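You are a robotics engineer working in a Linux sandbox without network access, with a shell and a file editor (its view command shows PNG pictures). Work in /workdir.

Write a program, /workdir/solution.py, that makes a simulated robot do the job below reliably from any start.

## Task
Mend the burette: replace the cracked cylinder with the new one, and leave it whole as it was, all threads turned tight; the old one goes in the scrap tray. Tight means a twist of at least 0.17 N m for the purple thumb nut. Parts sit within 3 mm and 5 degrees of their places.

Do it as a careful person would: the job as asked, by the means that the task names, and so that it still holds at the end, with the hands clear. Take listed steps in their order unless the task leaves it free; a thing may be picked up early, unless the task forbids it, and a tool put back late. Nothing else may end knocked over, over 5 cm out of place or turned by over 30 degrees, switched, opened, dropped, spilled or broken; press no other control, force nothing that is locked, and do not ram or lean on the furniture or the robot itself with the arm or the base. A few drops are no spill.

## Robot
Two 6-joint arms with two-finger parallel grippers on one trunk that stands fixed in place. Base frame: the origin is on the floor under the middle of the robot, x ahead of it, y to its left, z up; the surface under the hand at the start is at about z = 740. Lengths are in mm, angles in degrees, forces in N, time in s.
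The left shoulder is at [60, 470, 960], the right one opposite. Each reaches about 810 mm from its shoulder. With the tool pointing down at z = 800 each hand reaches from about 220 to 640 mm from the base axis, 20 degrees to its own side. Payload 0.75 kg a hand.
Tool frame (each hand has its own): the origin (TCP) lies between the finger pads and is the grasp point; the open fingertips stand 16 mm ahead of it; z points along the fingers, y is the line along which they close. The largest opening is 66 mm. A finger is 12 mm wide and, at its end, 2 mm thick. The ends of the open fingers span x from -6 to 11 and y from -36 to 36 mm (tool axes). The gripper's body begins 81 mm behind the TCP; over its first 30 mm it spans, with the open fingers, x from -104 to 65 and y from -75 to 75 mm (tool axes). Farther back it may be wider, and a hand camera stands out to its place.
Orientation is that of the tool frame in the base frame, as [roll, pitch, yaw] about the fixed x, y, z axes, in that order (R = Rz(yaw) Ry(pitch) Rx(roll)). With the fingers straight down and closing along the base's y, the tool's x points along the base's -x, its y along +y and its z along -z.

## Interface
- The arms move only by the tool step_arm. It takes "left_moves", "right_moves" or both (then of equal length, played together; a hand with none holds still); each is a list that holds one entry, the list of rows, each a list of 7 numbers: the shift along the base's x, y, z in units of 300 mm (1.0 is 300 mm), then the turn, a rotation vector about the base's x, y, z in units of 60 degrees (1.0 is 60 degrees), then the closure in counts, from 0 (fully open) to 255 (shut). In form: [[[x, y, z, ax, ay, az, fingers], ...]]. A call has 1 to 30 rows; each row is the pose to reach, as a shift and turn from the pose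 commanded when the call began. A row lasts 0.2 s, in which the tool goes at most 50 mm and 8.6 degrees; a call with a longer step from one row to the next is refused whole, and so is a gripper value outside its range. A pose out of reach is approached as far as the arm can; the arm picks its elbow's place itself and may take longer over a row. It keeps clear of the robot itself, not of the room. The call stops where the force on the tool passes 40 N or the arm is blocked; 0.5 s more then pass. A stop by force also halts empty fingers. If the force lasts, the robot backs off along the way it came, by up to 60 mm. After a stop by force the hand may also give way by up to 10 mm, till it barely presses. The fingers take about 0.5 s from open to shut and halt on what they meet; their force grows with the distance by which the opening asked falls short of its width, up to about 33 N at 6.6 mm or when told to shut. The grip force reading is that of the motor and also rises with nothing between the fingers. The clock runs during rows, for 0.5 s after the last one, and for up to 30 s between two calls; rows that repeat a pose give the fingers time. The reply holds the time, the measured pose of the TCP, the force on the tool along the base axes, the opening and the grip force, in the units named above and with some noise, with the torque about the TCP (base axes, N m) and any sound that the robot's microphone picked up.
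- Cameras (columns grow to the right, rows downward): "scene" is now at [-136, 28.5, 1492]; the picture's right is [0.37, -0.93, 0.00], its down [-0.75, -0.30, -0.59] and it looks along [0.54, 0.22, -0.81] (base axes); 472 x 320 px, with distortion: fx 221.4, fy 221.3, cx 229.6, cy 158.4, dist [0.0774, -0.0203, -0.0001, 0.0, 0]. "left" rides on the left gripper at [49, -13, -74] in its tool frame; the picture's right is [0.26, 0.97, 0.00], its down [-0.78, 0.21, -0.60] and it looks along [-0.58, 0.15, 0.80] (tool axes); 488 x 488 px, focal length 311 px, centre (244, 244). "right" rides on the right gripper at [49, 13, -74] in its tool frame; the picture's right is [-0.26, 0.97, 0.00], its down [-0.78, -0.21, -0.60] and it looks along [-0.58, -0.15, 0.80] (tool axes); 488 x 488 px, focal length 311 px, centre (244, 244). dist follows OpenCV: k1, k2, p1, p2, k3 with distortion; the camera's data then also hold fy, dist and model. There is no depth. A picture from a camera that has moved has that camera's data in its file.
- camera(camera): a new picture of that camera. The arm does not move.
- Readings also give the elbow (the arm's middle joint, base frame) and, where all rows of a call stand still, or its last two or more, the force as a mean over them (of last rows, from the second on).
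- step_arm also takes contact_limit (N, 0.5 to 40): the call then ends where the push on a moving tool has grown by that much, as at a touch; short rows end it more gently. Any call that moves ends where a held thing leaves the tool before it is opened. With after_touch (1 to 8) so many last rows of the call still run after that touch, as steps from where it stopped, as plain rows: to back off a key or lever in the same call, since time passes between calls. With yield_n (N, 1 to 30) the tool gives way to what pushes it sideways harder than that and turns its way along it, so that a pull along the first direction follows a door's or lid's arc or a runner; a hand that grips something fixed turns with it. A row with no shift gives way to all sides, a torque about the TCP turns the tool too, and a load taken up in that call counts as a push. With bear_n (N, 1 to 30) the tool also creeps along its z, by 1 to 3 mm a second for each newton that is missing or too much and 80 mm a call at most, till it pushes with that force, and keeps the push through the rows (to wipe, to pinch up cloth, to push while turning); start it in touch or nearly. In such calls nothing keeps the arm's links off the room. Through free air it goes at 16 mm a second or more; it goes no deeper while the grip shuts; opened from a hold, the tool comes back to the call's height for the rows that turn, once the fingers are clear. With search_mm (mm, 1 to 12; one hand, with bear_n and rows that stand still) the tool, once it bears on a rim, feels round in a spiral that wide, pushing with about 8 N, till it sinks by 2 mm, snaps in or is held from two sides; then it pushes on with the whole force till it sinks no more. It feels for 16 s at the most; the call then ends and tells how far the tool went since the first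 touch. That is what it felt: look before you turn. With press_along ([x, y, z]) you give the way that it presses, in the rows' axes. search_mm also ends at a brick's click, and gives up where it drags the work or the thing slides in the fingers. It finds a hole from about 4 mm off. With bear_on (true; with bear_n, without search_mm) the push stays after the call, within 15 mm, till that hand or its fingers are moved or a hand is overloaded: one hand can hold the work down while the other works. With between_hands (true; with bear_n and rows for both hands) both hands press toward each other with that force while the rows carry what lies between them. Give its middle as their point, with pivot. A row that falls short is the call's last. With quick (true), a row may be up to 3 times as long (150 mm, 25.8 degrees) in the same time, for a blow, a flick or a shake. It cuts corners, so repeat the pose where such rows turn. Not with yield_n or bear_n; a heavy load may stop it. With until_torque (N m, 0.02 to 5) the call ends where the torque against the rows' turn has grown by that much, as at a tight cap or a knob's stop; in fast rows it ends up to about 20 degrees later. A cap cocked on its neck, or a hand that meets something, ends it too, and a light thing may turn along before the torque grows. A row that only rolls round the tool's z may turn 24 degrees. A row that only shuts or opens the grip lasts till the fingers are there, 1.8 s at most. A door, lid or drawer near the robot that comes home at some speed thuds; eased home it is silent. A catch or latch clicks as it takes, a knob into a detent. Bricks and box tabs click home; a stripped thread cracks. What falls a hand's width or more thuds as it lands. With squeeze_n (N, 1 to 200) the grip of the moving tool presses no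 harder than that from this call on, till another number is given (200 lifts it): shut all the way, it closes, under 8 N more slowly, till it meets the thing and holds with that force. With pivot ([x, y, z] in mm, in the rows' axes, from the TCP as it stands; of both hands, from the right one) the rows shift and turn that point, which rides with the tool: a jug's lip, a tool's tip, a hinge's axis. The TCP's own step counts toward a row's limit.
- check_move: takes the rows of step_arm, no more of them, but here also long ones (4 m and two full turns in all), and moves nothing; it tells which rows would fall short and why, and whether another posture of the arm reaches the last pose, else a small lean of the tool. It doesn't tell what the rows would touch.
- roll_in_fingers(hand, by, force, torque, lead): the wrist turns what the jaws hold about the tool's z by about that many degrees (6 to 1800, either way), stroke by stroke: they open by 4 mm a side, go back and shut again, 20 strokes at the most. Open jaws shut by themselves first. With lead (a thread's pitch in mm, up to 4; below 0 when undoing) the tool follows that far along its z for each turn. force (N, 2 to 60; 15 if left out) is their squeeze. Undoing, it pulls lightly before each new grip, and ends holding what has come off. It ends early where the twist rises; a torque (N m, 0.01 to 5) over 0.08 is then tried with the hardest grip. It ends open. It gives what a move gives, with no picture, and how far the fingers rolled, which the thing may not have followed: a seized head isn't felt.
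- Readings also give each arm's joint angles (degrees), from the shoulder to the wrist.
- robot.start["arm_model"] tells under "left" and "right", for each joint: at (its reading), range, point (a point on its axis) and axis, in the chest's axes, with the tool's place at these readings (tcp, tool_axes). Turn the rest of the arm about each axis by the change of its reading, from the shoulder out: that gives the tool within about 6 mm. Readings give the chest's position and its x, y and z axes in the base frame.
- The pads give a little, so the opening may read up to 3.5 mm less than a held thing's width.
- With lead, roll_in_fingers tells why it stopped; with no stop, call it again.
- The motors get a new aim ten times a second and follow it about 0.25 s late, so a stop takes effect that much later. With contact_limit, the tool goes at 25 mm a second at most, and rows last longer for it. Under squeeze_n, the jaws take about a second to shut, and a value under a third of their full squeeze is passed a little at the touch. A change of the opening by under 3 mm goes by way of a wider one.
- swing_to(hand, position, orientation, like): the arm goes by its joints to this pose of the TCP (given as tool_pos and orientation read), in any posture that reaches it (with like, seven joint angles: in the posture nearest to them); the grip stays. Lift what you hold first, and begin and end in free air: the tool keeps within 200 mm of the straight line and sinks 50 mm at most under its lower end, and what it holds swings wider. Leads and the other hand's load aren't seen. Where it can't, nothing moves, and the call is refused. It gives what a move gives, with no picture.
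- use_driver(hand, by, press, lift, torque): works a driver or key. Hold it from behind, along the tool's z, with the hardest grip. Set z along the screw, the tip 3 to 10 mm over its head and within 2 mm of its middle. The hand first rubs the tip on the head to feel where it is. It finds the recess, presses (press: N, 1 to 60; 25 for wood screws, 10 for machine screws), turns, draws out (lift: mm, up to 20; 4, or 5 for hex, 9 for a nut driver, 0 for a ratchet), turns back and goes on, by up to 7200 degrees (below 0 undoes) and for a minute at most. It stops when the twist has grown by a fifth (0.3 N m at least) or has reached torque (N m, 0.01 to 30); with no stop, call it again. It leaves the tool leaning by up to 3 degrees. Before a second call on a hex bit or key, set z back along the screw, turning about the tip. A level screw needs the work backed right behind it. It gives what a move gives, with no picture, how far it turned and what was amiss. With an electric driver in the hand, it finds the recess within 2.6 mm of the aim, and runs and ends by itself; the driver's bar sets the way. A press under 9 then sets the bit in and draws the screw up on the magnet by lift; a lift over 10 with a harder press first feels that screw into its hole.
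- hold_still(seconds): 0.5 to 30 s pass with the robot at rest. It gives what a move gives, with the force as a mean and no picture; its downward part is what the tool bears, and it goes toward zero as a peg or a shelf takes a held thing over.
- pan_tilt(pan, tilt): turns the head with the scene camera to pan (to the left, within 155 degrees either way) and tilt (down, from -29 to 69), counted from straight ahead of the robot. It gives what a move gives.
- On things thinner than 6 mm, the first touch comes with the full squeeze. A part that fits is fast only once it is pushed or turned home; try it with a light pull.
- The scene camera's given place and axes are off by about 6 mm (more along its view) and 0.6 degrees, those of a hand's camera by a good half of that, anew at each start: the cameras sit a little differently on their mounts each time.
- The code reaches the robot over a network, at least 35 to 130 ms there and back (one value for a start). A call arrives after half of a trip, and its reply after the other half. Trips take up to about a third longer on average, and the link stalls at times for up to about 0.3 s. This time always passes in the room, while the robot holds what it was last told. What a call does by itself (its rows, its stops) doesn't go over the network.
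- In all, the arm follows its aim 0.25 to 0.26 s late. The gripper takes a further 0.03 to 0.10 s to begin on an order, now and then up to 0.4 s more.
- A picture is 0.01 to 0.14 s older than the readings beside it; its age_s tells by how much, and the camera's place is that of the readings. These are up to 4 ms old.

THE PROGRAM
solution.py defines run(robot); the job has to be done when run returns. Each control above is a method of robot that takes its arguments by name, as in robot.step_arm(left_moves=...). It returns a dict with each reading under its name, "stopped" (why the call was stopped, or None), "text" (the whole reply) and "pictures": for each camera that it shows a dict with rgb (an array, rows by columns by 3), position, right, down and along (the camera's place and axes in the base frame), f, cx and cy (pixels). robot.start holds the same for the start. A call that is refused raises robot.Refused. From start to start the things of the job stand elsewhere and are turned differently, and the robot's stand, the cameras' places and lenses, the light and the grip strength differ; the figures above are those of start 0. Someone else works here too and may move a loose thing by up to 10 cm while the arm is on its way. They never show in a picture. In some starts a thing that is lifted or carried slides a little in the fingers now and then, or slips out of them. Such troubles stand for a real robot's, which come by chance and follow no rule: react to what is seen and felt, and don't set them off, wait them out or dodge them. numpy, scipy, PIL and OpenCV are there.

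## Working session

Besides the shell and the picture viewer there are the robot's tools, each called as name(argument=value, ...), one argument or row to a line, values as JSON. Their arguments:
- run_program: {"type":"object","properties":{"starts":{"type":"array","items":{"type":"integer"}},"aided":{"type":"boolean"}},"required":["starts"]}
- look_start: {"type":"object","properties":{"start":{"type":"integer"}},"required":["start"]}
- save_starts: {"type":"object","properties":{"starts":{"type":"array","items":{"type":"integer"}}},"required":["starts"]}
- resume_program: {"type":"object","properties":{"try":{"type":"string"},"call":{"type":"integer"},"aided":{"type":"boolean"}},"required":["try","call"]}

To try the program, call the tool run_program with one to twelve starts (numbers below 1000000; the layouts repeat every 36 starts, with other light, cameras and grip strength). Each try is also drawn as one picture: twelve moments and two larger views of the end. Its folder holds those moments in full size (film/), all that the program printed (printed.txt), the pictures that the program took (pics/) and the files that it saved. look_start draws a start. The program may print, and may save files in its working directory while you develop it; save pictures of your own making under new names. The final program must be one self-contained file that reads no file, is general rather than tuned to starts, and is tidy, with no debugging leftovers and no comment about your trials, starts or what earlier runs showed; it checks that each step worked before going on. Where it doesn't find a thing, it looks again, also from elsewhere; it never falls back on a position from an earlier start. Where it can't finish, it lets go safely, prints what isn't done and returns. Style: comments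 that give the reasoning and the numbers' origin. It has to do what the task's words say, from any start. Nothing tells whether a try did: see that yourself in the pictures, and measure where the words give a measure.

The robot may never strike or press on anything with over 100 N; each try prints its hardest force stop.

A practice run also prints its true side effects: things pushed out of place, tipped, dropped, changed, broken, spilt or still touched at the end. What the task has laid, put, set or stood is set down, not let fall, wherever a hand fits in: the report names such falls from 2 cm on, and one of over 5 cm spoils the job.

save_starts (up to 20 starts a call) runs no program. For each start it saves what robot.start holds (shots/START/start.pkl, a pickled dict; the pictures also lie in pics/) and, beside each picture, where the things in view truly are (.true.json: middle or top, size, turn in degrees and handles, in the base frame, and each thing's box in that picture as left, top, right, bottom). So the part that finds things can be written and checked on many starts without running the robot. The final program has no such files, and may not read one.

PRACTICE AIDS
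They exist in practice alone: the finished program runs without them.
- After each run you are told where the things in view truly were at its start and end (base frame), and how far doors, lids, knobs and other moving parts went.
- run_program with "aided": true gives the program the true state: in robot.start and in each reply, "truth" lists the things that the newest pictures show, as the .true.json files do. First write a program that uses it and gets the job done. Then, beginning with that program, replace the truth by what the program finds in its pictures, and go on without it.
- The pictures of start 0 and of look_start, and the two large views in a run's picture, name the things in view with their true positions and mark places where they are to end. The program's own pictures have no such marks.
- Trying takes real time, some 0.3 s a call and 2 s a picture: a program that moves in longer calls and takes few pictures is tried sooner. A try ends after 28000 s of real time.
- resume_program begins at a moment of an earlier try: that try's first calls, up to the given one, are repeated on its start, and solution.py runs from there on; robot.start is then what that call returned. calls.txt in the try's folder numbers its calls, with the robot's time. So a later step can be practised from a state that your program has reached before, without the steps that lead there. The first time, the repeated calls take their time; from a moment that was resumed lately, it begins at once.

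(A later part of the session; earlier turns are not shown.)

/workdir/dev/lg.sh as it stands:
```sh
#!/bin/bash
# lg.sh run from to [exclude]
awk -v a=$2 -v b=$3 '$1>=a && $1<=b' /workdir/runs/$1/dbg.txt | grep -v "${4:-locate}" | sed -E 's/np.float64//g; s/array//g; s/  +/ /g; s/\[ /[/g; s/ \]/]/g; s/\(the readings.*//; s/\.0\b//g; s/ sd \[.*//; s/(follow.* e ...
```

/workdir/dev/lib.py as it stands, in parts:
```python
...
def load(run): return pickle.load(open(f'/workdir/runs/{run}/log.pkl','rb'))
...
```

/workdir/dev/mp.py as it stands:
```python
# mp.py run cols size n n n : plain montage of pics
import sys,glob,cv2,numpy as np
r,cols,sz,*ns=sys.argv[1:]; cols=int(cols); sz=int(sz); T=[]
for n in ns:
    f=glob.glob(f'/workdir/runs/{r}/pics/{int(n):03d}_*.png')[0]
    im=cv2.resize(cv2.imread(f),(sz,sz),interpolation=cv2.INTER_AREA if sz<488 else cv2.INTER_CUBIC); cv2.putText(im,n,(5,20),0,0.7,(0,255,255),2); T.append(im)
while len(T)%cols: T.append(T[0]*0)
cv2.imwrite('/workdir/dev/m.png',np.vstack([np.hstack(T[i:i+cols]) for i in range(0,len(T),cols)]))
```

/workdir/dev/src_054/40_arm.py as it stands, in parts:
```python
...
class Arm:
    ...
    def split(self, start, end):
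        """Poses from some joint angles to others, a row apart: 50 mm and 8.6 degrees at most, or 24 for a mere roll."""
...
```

View /workdir/dev/m.png

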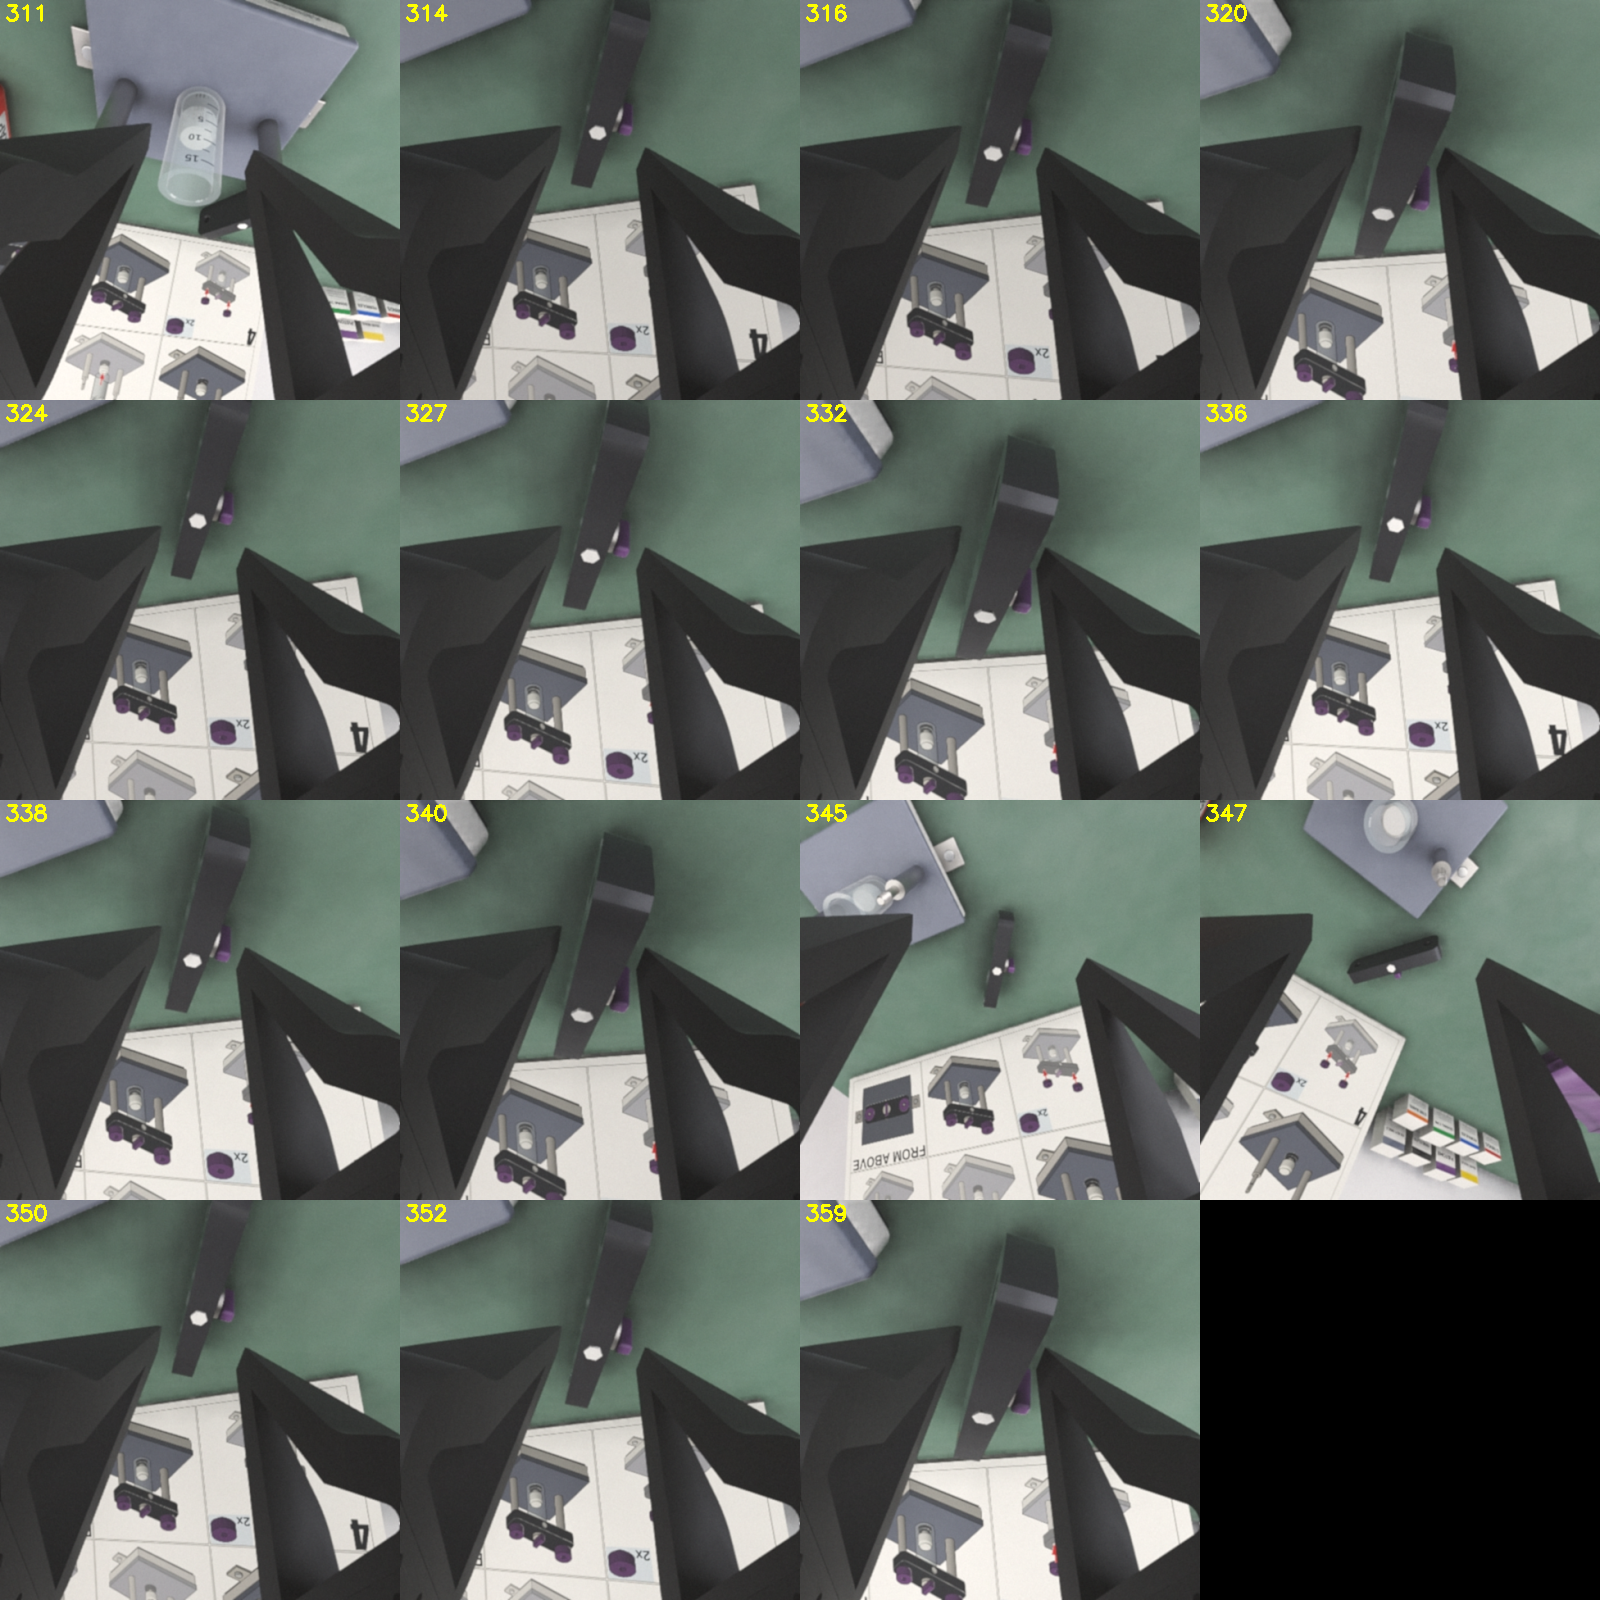

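```bash
cd /workdir; ls runs/055_start7031/pics | grep png | tail -56 | head -11 | tr '\n' ' '; python3 dev/mp.py 055_start7031 5 320 $(ls runs/055_start7031/pics | grep png | tail -52 | head -12 | cut -c1-3) 381 383 385 388 398 402 404 406 409 411 413 415 419
```

```text
278_left.png 282_left.png 286_left.png 289_left.png 291_left.png 294_left.png 296_left.png 299_left.png 301_left.png 304_left.png 306_left.png 
```

View /workdir/dev/m.png

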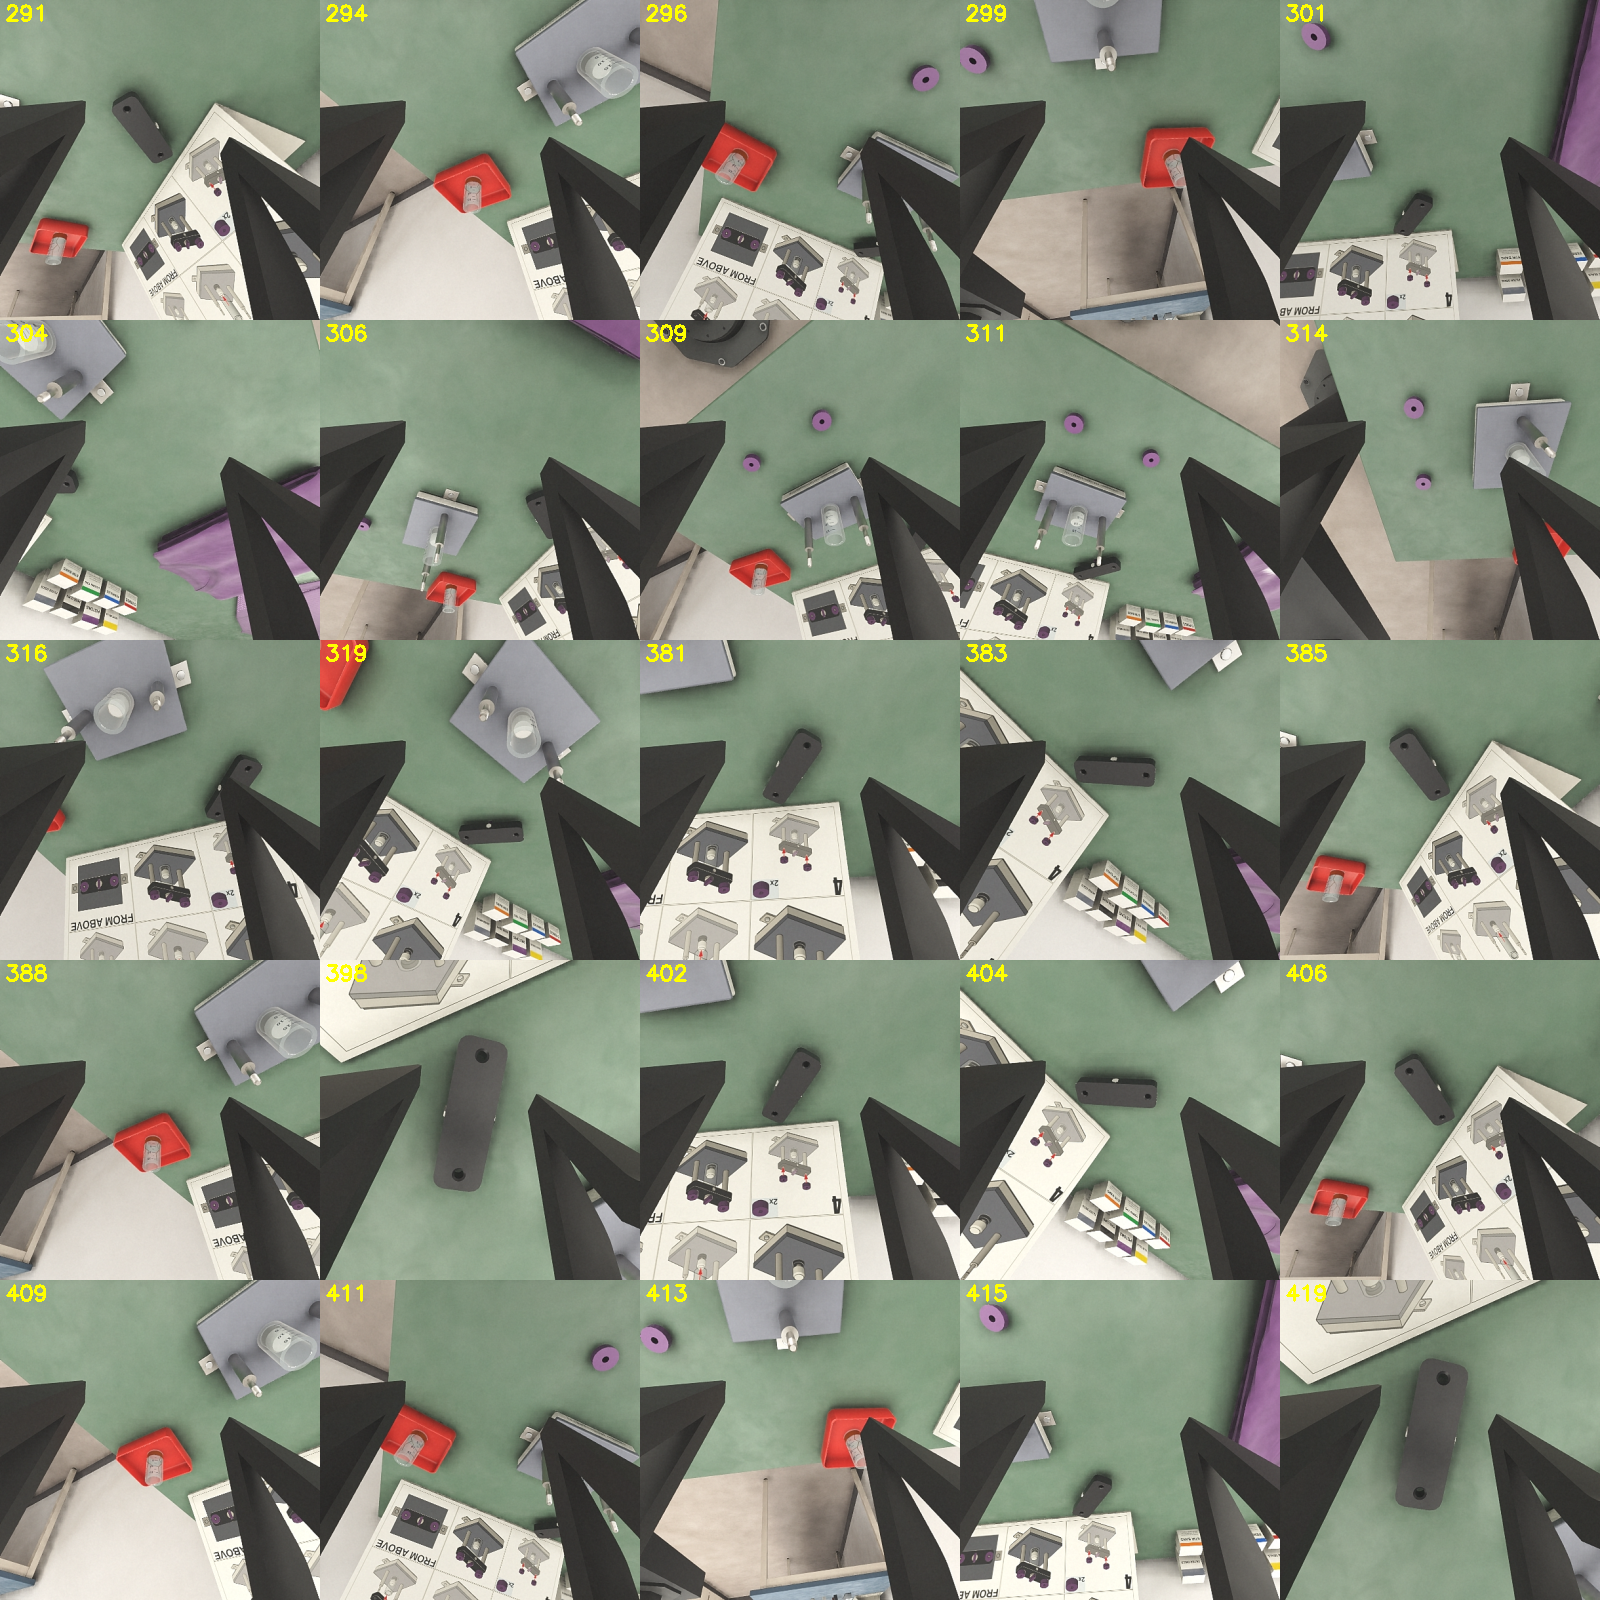

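```bash
cd /workdir; grep -l "held thing left" runs/*/printed.txt runs/*/dbg.txt 2>/dev/null | xargs -n1 dirname | sort -u | tr '\n' ' '; echo; cat dev/drop.py; cat dev/drops.py | head -40; cat dev/lib.py
```

```text
runs/021_start9 runs/023_start21 runs/023_start24 runs/023_start26 runs/023_start28 runs/023_start30 runs/023_start31 runs/024_start21 runs/024_start24 runs/024_start26 runs/024_start30 runs/024_start31 runs/024_start34 runs/026_start2013 runs/027_start3609 runs/027_start3611 runs/027_start3616 runs/027_start3629 runs/029_start4014 runs/030_start4021 runs/030_start4024 runs/030_start4030 runs/031_start4010 runs/031_start5001 runs/031_start5005 runs/031_start5008 runs/032_start5020 runs/033_start10 runs/033_start12 runs/033_start14 runs/033_start18 runs/033_start2 runs/033_start20 runs/033_start23 runs/033_start27 runs/033_start33 runs/033_start5 runs/033_start7 runs/033_start8 runs/034_start10 runs/034_start12 runs/034_start14 runs/034_start18 runs/034_start2 runs/034_start20 runs/034_start23 runs/034_start27 runs/034_start33 runs/034_start5 runs/034_start7 runs/034_start8 runs/035_start2 runs/036_start7 runs/037_start12 runs/038_start12 runs/039_start0 runs/039_start1 runs/039_start11 runs/039_start13 runs/039_start15 runs/039_start19 runs/039_start24 runs/039_start3 runs/039_start30 runs/039_start4 runs/039_start6 runs/039_start9 runs/040_start6007 runs/041_start6012 runs/041_start6014 runs/050_start6014 runs/052_start6014 runs/053_start11 runs/053_start14 runs/053_start17 runs/053_start2 runs/053_start20 runs/053_start23 runs/053_start26 runs/053_start29 runs/053_start32 runs/053_start35 runs/053_start5 runs/053_start8 runs/054_start6034 runs/055_start7021 runs/055_start7031 

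# ---- forced drops
_put, _call = Job.put, Arm.call
def put(self, place):
    if 'rng' not in _S:
        _S['rng'] = np.random.default_rng(int(abs(sum(_S['start']['left_tool_pos']) + sum(_S['start']['left_wrist_force'])) * 10) + SEED); _S['dropped'] = set()
    key = (self.held.name, self.held.fitted(place))
    if key not in _S['dropped'] and not self.held.fell:
        _S['dropped'].add(key)
        if _S['rng'].random() < CHANCE(*key): _S['drop'] = int(_S['rng'].integers(6, 13))
    return _put(self, place)
_send = Arm.send
def send(self, steps):
    if 'drop' in _S:
        poses, last = [], self.backward(self.aim)
        for aim, g in steps: poses += self.split(last, aim); last = aim
        k = min(_S.pop('drop'), len(poses) - 2); js = [self.backward(p) for p in poses]
        note('FORCED DROP', k, len(poses))
        return _send(self, [*((j, g) for j in js[:k]), (js[k], g + 9), *[(js[k + 1], g + 9)] * 2, *[(js[k + 1], g)] * 2]) or 'held thing left the tool'
    return _send(self, steps)
Job.put, Arm.send = put, send
Job.tighten = lambda self, nut: True
import sys,re,glob
def cl(s): return re.sub(r' +',' ',s.replace('np.float64','').replace('array','').replace('.0,',',')).replace('[ ','[')
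for f in sorted(glob.glob(f'/workdir/runs/{sys.argv[1]}*/dbg.txt')):
    print('==',f.split('/')[3]); on=False; last=None
    for l in open(f):
        w=l.split()
        if len(w)<3: continue
        if 'FORCED' in l or 'left the tool' in l and 'REPLY' in l: on=True; first=True; print(w[0],'DROP')
        elif on and w[2]=='measure':
            m=re.match(r'(\d+) \S+ measure (.*) pic (\d+) \[(.*?)\] share (\S+) (\d+) \[(.*?)\] (.*)',l)
            if first and float(m[5])>.55: print('  ',m[1],m[2],'pic',m[3],m[5],m[6],[round(float(x)) for x in m[7].split()],cl(m[8])); first=False
        elif on and w[2] in('route','TROUBLE') and 'left the tool' not in l:
            t=cl(' '.join(w[2:]))[:int(sys.argv[2]) if len(sys.argv)>2 else 100]
            if t[:30]!=last: print('  ',w[0],t)
            last=t[:30]
        elif on and w[2]=='put': print('  ',w[0],cl(' '.join(w[2:])))
        elif w[2]=='nut' or w[2]=='undo': on=False
import glob,re,json
for _f in sorted(glob.glob('/workdir/dev/src/*.py')): exec(compile(open(_f).read(),_f,'exec'))
if 'run' not in globals(): run=None
exec(open('/workdir/dev/hook.py').read()); _S['echo']=True
def shot(s): return pickle.load(open(f'/workdir/shots/{s}/start.pkl','rb'))
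def true_things(s): return {t['name']:t for c in('scene','left','right') for t in json.load(open(f'/workdir/shots/{s%36}/pics/000_{c}.true.json'))['things']}
def load(run): return pickle.load(open(f'/workdir/runs/{run}/log.pkl','rb'))
def picfile(run,n): return sorted(f for f in glob.glob(f'/workdir/runs/{run}/pics/*.png') if '/000_' not in f)[n-1]
def picture(f):
    p=json.load(open(f[:-3]+'json')); p['rgb']=cv2.imread(f)[...,::-1].copy(); return p
def getpic(S,n):
    p=[p for _,_,o in S['log'] for p in o['pictures'].values()][n-1]; return {**p,'rgb':cv2.imdecode(S['pics'][n-1],1)}
def getview(run,n,S=None,key='camera'):
    S=S or load(run); v=[v for v in S['views'] if v['n']==n]
    if not v: view=View(getpic(S,n)); view.number=n; return view,None
    v=v[0]; view=View(getpic(S,n),v[key]); view.number=n
    for side in(-1,1):
        o=view.project(finger(v['gap'],side),v['mount']).astype(np.int32); cv2.fillPoly(view.open,[o],0); cv2.polylines(view.open,[o],True,0,11)
    return view,v
def render(view,drawn=None,sc=1,mask=True):
    im=cv2.resize(view.rgb[...,::-1],None,fx=sc,fy=sc,interpolation=cv2.INTER_CUBIC)
    for px,ok in (drawn or getattr(view,'drawn',None) or []):
        for u,k in zip(px,ok): cv2.circle(im,tuple(int(x) for x in np.round(np.clip((u+.5)*sc-.5,-9,9999))),0,(0,255,255) if k else (0,0,255),-1)
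    cv2.putText(im,str(getattr(view,'number','')),(3,14),0,.5,(0,255,255))
    return im
def sheet(T,n,f='/workdir/dev/m.png'):
    h=max(t.shape[0] for t in T); w=max(t.shape[1] for t in T); T=[np.pad(t,((0,h-t.shape[0]),(0,w-t.shape[1]),(0,0))) for t in T]
    n=min(n,len(T)); T=T+[T[0]*0]*(-len(T)%n); cv2.imwrite(f,np.vstack([np.hstack(T[i:i+n]) for i in range(0,len(T),n)]))
def stage(run,pic,S=None):
    """Job with the burette from the log and parts at their true places at that picture."""
    S=S or load(run); e=_S['echo']; _S['echo']=False; _S['mute']=True; job=Job(Logged(None,(run,0))); ov=getview('',1,S)[0]; job.overview=lambda pan:ov
    for a in job.arms: a.move=lambda *a,**k:None
    job.survey(); view,v=getview('',pic,S); job.arm=job.arms[v['side']=='right']
    for m in re.finditer(r'measure (.*?) pic (\d+) \[.*?\] share (\S+) (\d+) \[(.*?)\]',open(f'/workdir/runs/{run}/dbg.txt').read()):
        if int(m[2])<pic and float(m[3])>.7 and int(m[4])>19: next(p for p in job.parts if p.name==m[1]).frame=job.burette@from_six(np.array(m[5].split(),float))
    _S['echo']=e; return job,view
```

```bash
cd /workdir; for r in 021_start9 026_start2013 027_start3609 027_start3611 027_start3616 027_start3629 029_start4014 030_start4021 030_start4024 030_start4030 031_start4010 031_start5001 031_start5005 031_start5008 032_start5020; do [ -f runs/$r/dbg.txt ] || continue; grep -q FORCED runs/$r/dbg.txt && continue; echo "== $r $(grep -m1 ' burette ' runs/$r/dbg.txt | sed -E 's/  +/ /g' | cut -c1-70)"; n=$(grep -m1 "REPLY.*left the tool" runs/$r/dbg.txt | cut -d' ' -f1); dev/lg.sh $r $((n-3)) $((n+6)) "locate\|search\|TROUBLE\|route" 200 | grep -v "share 0.[0-5]" | sed -E 's/pic [0-9]+ \[[^]]*\]//; s/ err \[[^]]*\]//; s/; the commanded.*//' | awk '!/measure/ || !s[$1]++' |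 head -8; done
```

```text
== 021_start9 4 6s burette [442.37 -80.8 740. -0. -0. -0.78] 0.89 47
144 280s follow right [441.9 -80.7 823.7] F [9.9, 9.6, 0.5] gap 46.8 
147 285s REPLY step_arm stopped in row 10 (right hand): the held thing left the tool
147 285s follow right [440.9 -81.2 856.2] F [-10.5, -10.5, -2] gap 25.4 stopped in row 10 (right hand): the held thing left the tool
149 288s follow right [440.3 -81.4 887.2] F [6.1, 7.1, 0.9] gap 46.4 
150 290s follow right [368.3 -137.8 933.8] F [10.1, 11.3, 2.2] gap 46.4 
152 294s follow right [452.3 -173.6 938.3] F [-8.4, -5.1, -2.1] gap 46.4 
== 026_start2013 4 7s burette [445.66 6.83 740. -0. -0. 0.77] 0.93 42
124 249s follow left [445.1 9.3 847.5] F [5, -4.7, -0.8] gap 52.4 
127 254s REPLY step_arm stopped in row 10 (left hand): the held thing left the tool
127 254s follow left [445.8 9.5 884.2] F [3.4, -4.4, 1.9] gap 31.3 stopped in row 10 (left hand): the held thing left the tool
128 255s follow left [445.9 9.5 884.1] F [2.4, -3.7, 1.4] gap 31.3 
129 258s follow left [378.4 68.0 929.5] F [9.3, -11.3, 0.6] gap 31.3 
130 258s measure valve head  share 0.9 109 [-0.0 -0.5 88.0 0.3 1.2 0.4] []
132 262s follow left [446.2 13.9 875.0] F [-0.8, -2, -1.5] gap 52.4 
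== 027_start3609 4 6s burette [461.05 -80.41 740. 0. 0. 0.59] 0.91 60
227 401s follow right [539.6 -269.4 760.2] F [-4.5, -1.8, -1.8] gap 52.3 
228 403s follow right [541.4 -269.0 761.1] F [-5.8, -2.7, -0.8] gap 52.3 
229 404s put valve head 1.4 [461.0 -80.4 828.]
230 408s REPLY step_arm stopped in row 14 (right hand): the held thing left the tool
230 408s follow right [467.3 -93.1 889.3] F [14.2, 13.1, 2.5] gap 31.1 stopped in row 14 (right hand): the held thing left the tool
231 409s follow right [468.1 -93.8 889.2] F [5.3, 4.8, -0.3] gap 31.1 
232 412s follow right [392.9 -147.3 938.9] F [10.7, 10.9, 1.6] gap 31.1 
233 412s measure valve head  share 0.9 105 [70.0 -128.1 0.4 0.8 -0.3 -18.8] []
== 027_start3611 4 7s burette [508.5 120.92 740. -0. -0. -0.24] 0.92 58
235 424s follow left [481.1 329.5 760.7] F [3, -0.1, -2.4] gap 52.5 
236 424s measure valve head  share 0.8 313 [-27.2 207.2 0.6 0. -0. 0.2] []
237 425s put valve head 1.6 [508.5 120.9 828.]
238 428s REPLY step_arm stopped in row 9 (left hand): the held thing left the tool
238 428s follow left [498.3 301.6 889.1] F [13.3, -4.3, -1.7] gap 31.2 stopped in row 9 (left hand): the held thing left the tool
239 429s follow left [497.2 304.7 889.3] F [10.2, -4.3, -1.9] gap 31.2 
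240 433s follow left [408.6 323.1 943.1] F [4.1, -1.4, -1.2] gap 31.2 
241 433s measure valve head  share 0.9 105 [-18.2 205.7 0.8 0.6 0.2 -18.4] []
== 027_start3616 4 6s burette [437.79 65.77 740. 0. 0. -0.17] 0.88 30
53 106s REPLY step_arm stopped in row 6 (left hand): the force on the tool passed its limit at 40 N 
53 106s follow left [437.6 22.3 872.7] F [5.6, -5.7, 0.8] gap 23.3 stopped in row 6 (left hand): the force on the tool passed its limit at 40 N 
54 108s follow left [437.5 22.7 873.6] F [-13.4, 15.4, -19.7] gap 23.5 
54 108s put right thumb nut 1.1 [300. 120. 740.0]
55 110s REPLY step_arm stopped in row 5 (left hand): the force on the tool passed its limit at 40 N 
55 110s follow left [437.5 22.7 873.5] F [-17.4, 18.5, -9.8] gap 23.5 stopped in row 5 (left hand): the force on the tool passed its limit at 40 N 
56 112s REPLY step_arm stopped in row 5 (left hand): the held thing left the tool
56 112s follow left [436.6 22.8 880.1] F [5.9, -6.8, 2.6] gap 19.3 stopped in row 5 (left hand): the held thing left the tool
== 027_start3629 4 6s burette [463.36 212.19 740. -0. -0. -0.16] 0.93 52
144 271s follow left [527.5 90.6 796.5] F [10, -7.7, 0.2] gap 46.4 
145 271s measure new cylinder  share 0.8 229 [64.6 -121.9 0.1 -0. 0. -29.8] []
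146 273s put new cylinder 1.1 [463.3 212.1 768.]
147 277s REPLY step_arm stopped in row 15 (left hand): the held thing left the tool
147 277s follow left [469.1 207.5 924.8] F [-7.8, 5.4, -1.6] gap 24.9 stopped in row 15 (left hand): the held thing left the tool
148 278s follow left [469.7 206.7 926.] F [-7.3, 5.7, -2.1] gap 24.9 
149 281s follow left [386.0 244.5 938.0] F [9.1, -5.5, 1.4] gap 24.9 
150 281s measure new cylinder  share 1.0 11 [174.0 -207.6 15.1 -47.9 80.4 47.9] []
== 029_start4014 4 7s burette [518.37 170.81 740. -0. -0. -0.41] 0.78 46
109 222s follow left [518.8 170.4 847.8] F [5, -4.1, 0.3] gap 52.7 
112 227s REPLY step_arm stopped in row 11 (left hand): the held thing left the tool
112 227s follow left [519.5 170.4 880.7] F [-6.7, 4.3, -2.3] gap 31.3 stopped in row 11 (left hand): the held thing left the tool
113 228s follow left [518.5 170.9 884.0] F [-2.4, 0.9, -1.9] gap 31.3 
114 231s follow left [436.4 209.6 930.8] F [10, -8, 0] gap 31.3 
115 231s measure valve head  share 0.9 88 [0.0 -0.6 87.7 -1.2 1.2 -1.0] []
117 236s follow left [518.0 171.5 884.3] F [0.6, 0.4, 1.5] gap 52.1 
== 030_start4021 4 6s burette [441.24 23.31 740. 0. -0. 0.36] 0.95 35
130 255s follow left [441.5 25.6 848.0] F [10.8, -11.6, 0.8] gap 52.4 
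133 260s REPLY step_arm stopped in row 11 (left hand): the held thing left the tool
133 260s follow left [440.8 26.4 878.0] F [5.2, -4.3, 1.7] gap 31.1 stopped in row 11 (left hand): the held thing left the tool
134 262s follow left [440.2 27.4 884.4] F [13.3, -12.5, 1.6] gap 31.1 
135 264s follow left [369.9 81.4 931.6] F [10.1, -11.2, 0.2] gap 31.1 
136 264s measure valve head  share 0.9 101 [0.3 -1.0 87.8 0.0 0.4 -0.0] []
138 268s follow left [441.1 25.4 877.2] F [-5.4, 4.9, -1.9] gap 52.1 
== 030_start4024 4 6s burette [442.58 176.04 740. 0. 0. 0.15] 0.9 64
227 389s follow left [437.1 389.2 761.5] F [-0.3, -0.2, -0.5] gap 51.8 
228 389s measure valve head  share 0.8 318 [-4.9 213.3 1.2 0. -0. 0.0] []
229 391s put valve head 1.4 [442.5 176.0 828.]
230 393s REPLY step_arm stopped in row 9 (left hand): the held thing left the tool
230 393s follow left [448.8 362.8 885.7] F [13.5, -2.7, -1.6] gap 30.7 stopped in row 9 (left hand): the held thing left the tool
231 395s follow left [448.2 364.2 886.0] F [12.8, -3.9, -1] gap 30.7 
232 398s follow left [356.4 382.0 943.8] F [7.5, -2.3, 2.3] gap 30.7 
233 398s measure valve head  share 0.9 110 [4.9 215.6 0.6 0.1 -0.2 -4.8] []
== 030_start4030 4 7s burette [456.45 110.19 740. 0. 0. -1.25] 0.91 39
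298 527s follow left [374.9 355.9 760.3] F [5.6, -3.4, -3.6] gap 52.5 
299 527s measure valve head  share 0.8 338 [-86.8 244.7 0.9 0. -0. 4.7] []
300 529s put valve head 1.5 [456.4 110.1 828.]
301 531s REPLY step_arm stopped in row 9 (left hand): the held thing left the tool
301 531s follow left [403.4 324. 883.0] F [10.4, -4.7, -1.8] gap 31.4 stopped in row 9 (left hand): the held thing left the tool
302 533s follow left [401.3 326.0 882.5] F [11.6, -5.8, -1.2] gap 31.4 
303 536s follow left [309.9 354.7 947.] F [6.8, -2.3, -0.2] gap 31.4 
304 536s measure valve head  share 0.9 135 [-63.0 246.6 0.0 -0.2 1.1 6.2] []
== 031_start4010 4 6s burette [463.55 160.09 740. -0. -0. -0.5 ] 0.9 47
115 233s follow left [463.2 159.8 847.9] F [-3.6, 2.8, -1.5] gap 52.8 
118 237s REPLY step_arm stopped in row 10 (left hand): the held thing left the tool
118 237s follow left [463.6 160.2 882.3] F [0, -0.4, 1.7] gap 33.8 stopped in row 10 (left hand): the held thing left the tool
119 237s put valve head 0.7 [375. 405. 740.]
120 241s follow left [375.9 405.5 828.3] F [9.3, -1.3, -1.4] gap 30.8 
121 243s follow left [374.2 406.5 837.5] F [-2.2, 0.6, -0.8] gap 30.8 
122 246s follow left [279.3 414.1 937.9] F [8.4, -1.6, 0.9] gap 30.8 
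124 250s follow left [318.0 330.6 938.9] F [-6.8, 3.7, -5] gap 30.8 
== 031_start5001 4 7s burette [441.94 31.83 740. 0. -0. -0.6 ] 0.91 42
147 289s follow right [441.0 29.0 858.2] F [-9, -10.6, -3.5] gap 28.4 
148 289s inhand cracked cylinder  share 0.7 177 at [-0.4 -0.1 62.2 0.1 0.1 75.0] []
148 289s put cracked cylinder 1.7 [374.6 -119.3 744.]
149 292s REPLY step_arm stopped in row 10 (right hand): the held thing left the tool
149 292s follow right [406.6 -68.0 933.3] F [-8.2, -9.1, -1.3] gap 25.1 stopped in row 10 (right hand): the held thing left the tool
150 293s follow right [408.3 -64.2 933.4] F [-9.4, -11.1, -2.7] gap 25.1 
151 295s follow right [342.2 -113.6 933.9] F [8.3, 8.2, 0.6] gap 25.1 
153 301s follow right [422.1 -150.8 939.1] F [-5.5, -2.6, -4.1] gap 25.1 
== 031_start5005 4 7s burette [444.4 19.64 740. -0. 0. 0.39] 0.87 39
187 340s follow right [354.3 -98.4 794.5] F [-0.7, -0.4, -1.6] gap 46.4 
188 341s follow right [355.0 -98.8 794.9] F [-0.5, 0.1, -1] gap 46.4 
189 342s put new cylinder 2.7 [444.4 19.6 768.]
190 345s REPLY step_arm stopped in row 9 (right hand): the held thing left the tool
190 345s follow right [358.7 -95.1 908.5] F [10.1, 11.2, -3] gap 25 stopped in row 9 (right hand): the held thing left the tool
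191 346s follow right [357.1 -97.5 908.2] F [10.2, 12.4, -0.3] gap 25 
192 348s follow right [291.8 -157.0 946.3] F [3.3, 5.2, -1.5] gap 25 
193 348s measure new cylinder  share 0.6 29 [-124.9 -310.0 15.1 -0.0 90. 0.0] []
== 031_start5008 4 6s burette [439.81 22.36 740. 0. 0. -0.93] 0.8 39
163 299s follow right [439.3 19.5 851.4] F [14.8, 16.8, -1.1] gap 28.4 
164 299s inhand cracked cylinder  share 0.8 179 at [-0.1 -0.4 57.1 0.0 0.2 74.9] []
164 299s put cracked cylinder 1.6 [378.3 -123.0 744.]
165 302s REPLY step_arm stopped in row 13 (right hand): the held thing left the tool
165 302s follow right [375.5 -124.4 909.2] F [-5.6, -6.2, -4.9] gap 25.4 stopped in row 13 (right hand): the held thing left the tool
166 304s follow right [375.8 -124.2 909.7] F [-4.7, -4.9, -3.5] gap 25.4 
167 306s follow right [308.8 -180.1 935.9] F [5.3, 6.2, 0.2] gap 25.4 
168 306s measure cracked cylinder  share 0.9 66 [-80.3 -191.2 18.7 -31.8 85.8 31.8] []
== 032_start5020 4 6s burette [457.69 56.3 740. -0. -0. 0.25] 0.95 41
243 422s follow left [451.0 268.2 760.9] F [2.9, -1.3, -0.5] gap 52.8 
244 422s measure valve head  share 0.8 350 [-5.4 212.5 1.3 0.0 -0. 0.0] []
245 424s put valve head 1.4 [457.6 56.3 828.]
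246 426s REPLY step_arm stopped in row 10 (left hand): the held thing left the tool
246 426s follow left [475.7 193.6 888.1] F [13.3, -7.4, -0.8] gap 31.2 stopped in row 10 (left hand): the held thing left the tool
247 428s follow left [474.6 196.2 888.7] F [14.6, -9.1, -1] gap 31.2 
248 431s follow left [387.2 238.9 949.8] F [6.1, -4.2, 0.2] gap 31.2 
249 431s measure valve head  share 0.9 120 [22.0 215.4 0.9 0.2 0.4 -32.4] []
```

```bash
cd /workdir; python3 - <<'E'
import json,glob,numpy as np
for r,lo,hi in (('055_start7021',236,315),('055_start7031',235,292)):
    print(r)
    for f in sorted(glob.glob(f'runs/{r}/pics/*.json')):
        n=int(f.split('/')[-1][:3])
        if lo<=n<=hi and 'true' not in f:
            p=json.load(open(f)); print(f.split('/')[-1],np.round(p['position']),np.round(p['along'],2))
E
ls runs/055_start7021 runs/055_start7021/film; sed -n 235,272p runs/055_start7021/calls.txt | tr '\n' ';'
```

```text
055_start7021
237_left.json [348.   9. 900.] [ 0.83  0.19 -0.52]
242_left.json [478.  62. 923.] [-0.32 -0.46 -0.83]
253_left.json [347.   6. 893.] [ 0.83  0.19 -0.52]
260_left.json [478.  62. 923.] [-0.32 -0.46 -0.83]
269_left.json [349.   6. 891.] [ 0.83  0.19 -0.52]
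279_left.json [478.  62. 919.] [-0.32 -0.46 -0.83]
289_left.json [347.   5. 894.] [ 0.83  0.18 -0.52]
299_left.json [407.  57. 916.] [ 0.52 -0.39 -0.76]
311_left.json [350.   4. 897.] [ 0.83  0.18 -0.52]
314_left.json [476. 130. 886.] [ 0.75 -0.27 -0.6 ]
055_start7031
235_left.json [487. 192. 908.] [ 0.17 -0.79 -0.59]
236_left.json [487. 192. 908.] [ 0.17 -0.79 -0.59]
239_left.json [487. 192. 895.] [ 0.17 -0.79 -0.59]
241_left.json [487. 192. 879.] [ 0.17 -0.79 -0.59]
245_left.json [485. 193. 923.] [ 0.17 -0.79 -0.58]
247_left.json [397. 108. 899.] [ 0.78  0.22 -0.58]
254_left.json [532. 165. 922.] [-0.38 -0.48 -0.79]
261_left.json [397. 108. 899.] [ 0.79  0.21 -0.58]
271_left.json [497. 175. 921.] [ 0.03 -0.59 -0.81]
278_left.json [398. 109. 900.] [ 0.78  0.21 -0.58]
282_left.json [693. 236. 920.] [-0.2  -0.12 -0.97]
286_left.json [ 529.  257. 1012.] [ 0.59 -0.06 -0.81]
289_left.json [ 538.  144. 1008.] [ 0.46  0.41 -0.79]
291_left.json [ 597.  372. 1003.] [ 0.35 -0.57 -0.74]
runs/055_start7021:
calls.txt
film
film.png
pics
printed.txt
solution.py

runs/055_start7021/film:
00_0s.png
01_22s.png
02_56s.png
03_77s.png
04_103s.png
05_132s.png
06_181s.png
07_238s.png
08_302s.png
09_374s.png
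10_491s.png
11_596s.png
235 437.6 s step_arm;236 439.0 s step_arm;237 440.4 s step_arm;238 441.8 s step_arm;239 441.9 s camera;240 443.4 s step_arm;241 444.9 s step_arm;242 446.3 s step_arm;243 447.7 s step_arm;244 449.2 s step_arm;245 451.4 s step_arm;246 452.8 s step_arm;247 454.8 s step_arm;248 457.7 s step_arm;249 457.8 s camera;250 459.0 s step_arm;251 462.7 s step_arm;252 464.1 s step_arm;253 465.5 s step_arm;254 466.9 s step_arm;255 468.7 s step_arm;256 470.1 s step_arm;257 471.5 s step_arm;258 471.6 s camera;259 473.4 s step_arm;260 474.8 s step_arm;261 476.2 s step_arm;262 477.6 s step_arm;263 479.1 s step_arm;264 480.5 s step_arm;265 482.8 s step_arm;266 484.4 s step_arm;267 486.2 s step_arm;268 491.1 s step_arm;269 491.2 s camera;270 493.5 s step_arm;271 496.8 s step_arm;272 496.9 s camera;
```

```bash
cd /workdir; python3 - <<'E'
import json,glob,numpy as np
for r,lo,hi in (('055_start7021',128,160),('055_start7031',125,165)):
    print(r)
    for f in sorted(glob.glob(f'runs/{r}/pics/*.json')):
        n=int(f.split('/')[-1][:3])
        if lo<=n<=hi and 'true' not in f:
            p=json.load(open(f)); print(f.split('/')[-1],np.round(p['position']),np.round(p['along'],2))
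E
```

```text
055_start7021
129_left.json [481.  22. 937.] [-0.35  0.53 -0.77]
134_left.json [481.  22. 937.] [-0.34  0.53 -0.78]
138_left.json [481.  23. 935.] [-0.35  0.53 -0.77]
142_left.json [481.  23. 937.] [-0.35  0.53 -0.77]
146_left.json [482.  22. 936.] [-0.35  0.53 -0.77]
148_left.json [481.  21. 942.] [-0.34  0.53 -0.78]
150_left.json [480.  22. 950.] [-0.35  0.53 -0.77]
154_left.json [319. 151. 906.] [ 0.16 -0.53 -0.83]
156_left.json [317. 146. 842.] [ 0.15 -0.54 -0.83]
158_left.json [317. 147. 832.] [ 0.15 -0.53 -0.83]
055_start7031
126_left.json [541. 136. 954.] [-0.49  0.38 -0.79]
129_left.json [338. 111. 910.] [ 0.31 -0.49 -0.81]
132_left.json [339. 109. 846.] [ 0.31 -0.48 -0.82]
134_left.json [339. 108. 836.] [ 0.32 -0.49 -0.82]
137_left.json [340. 109. 906.] [ 0.31 -0.48 -0.82]
140_left.json [484. 179. 949.] [ 0.17 -0.65 -0.74]
143_left.json [486. 180. 950.] [ 0.17 -0.65 -0.74]
147_left.json [486. 180. 918.] [ 0.17 -0.65 -0.74]
150_left.json [486. 181. 951.] [ 0.17 -0.65 -0.74]
156_left.json [ 344.  351. 1022.] [ 0.56 -0.01 -0.83]
160_left.json [474. 166. 941.] [ 0.32 -0.5  -0.81]
162_left.json [475. 165. 928.] [ 0.31 -0.49 -0.81]
164_left.json [474. 166. 899.] [ 0.3  -0.5  -0.82]
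```

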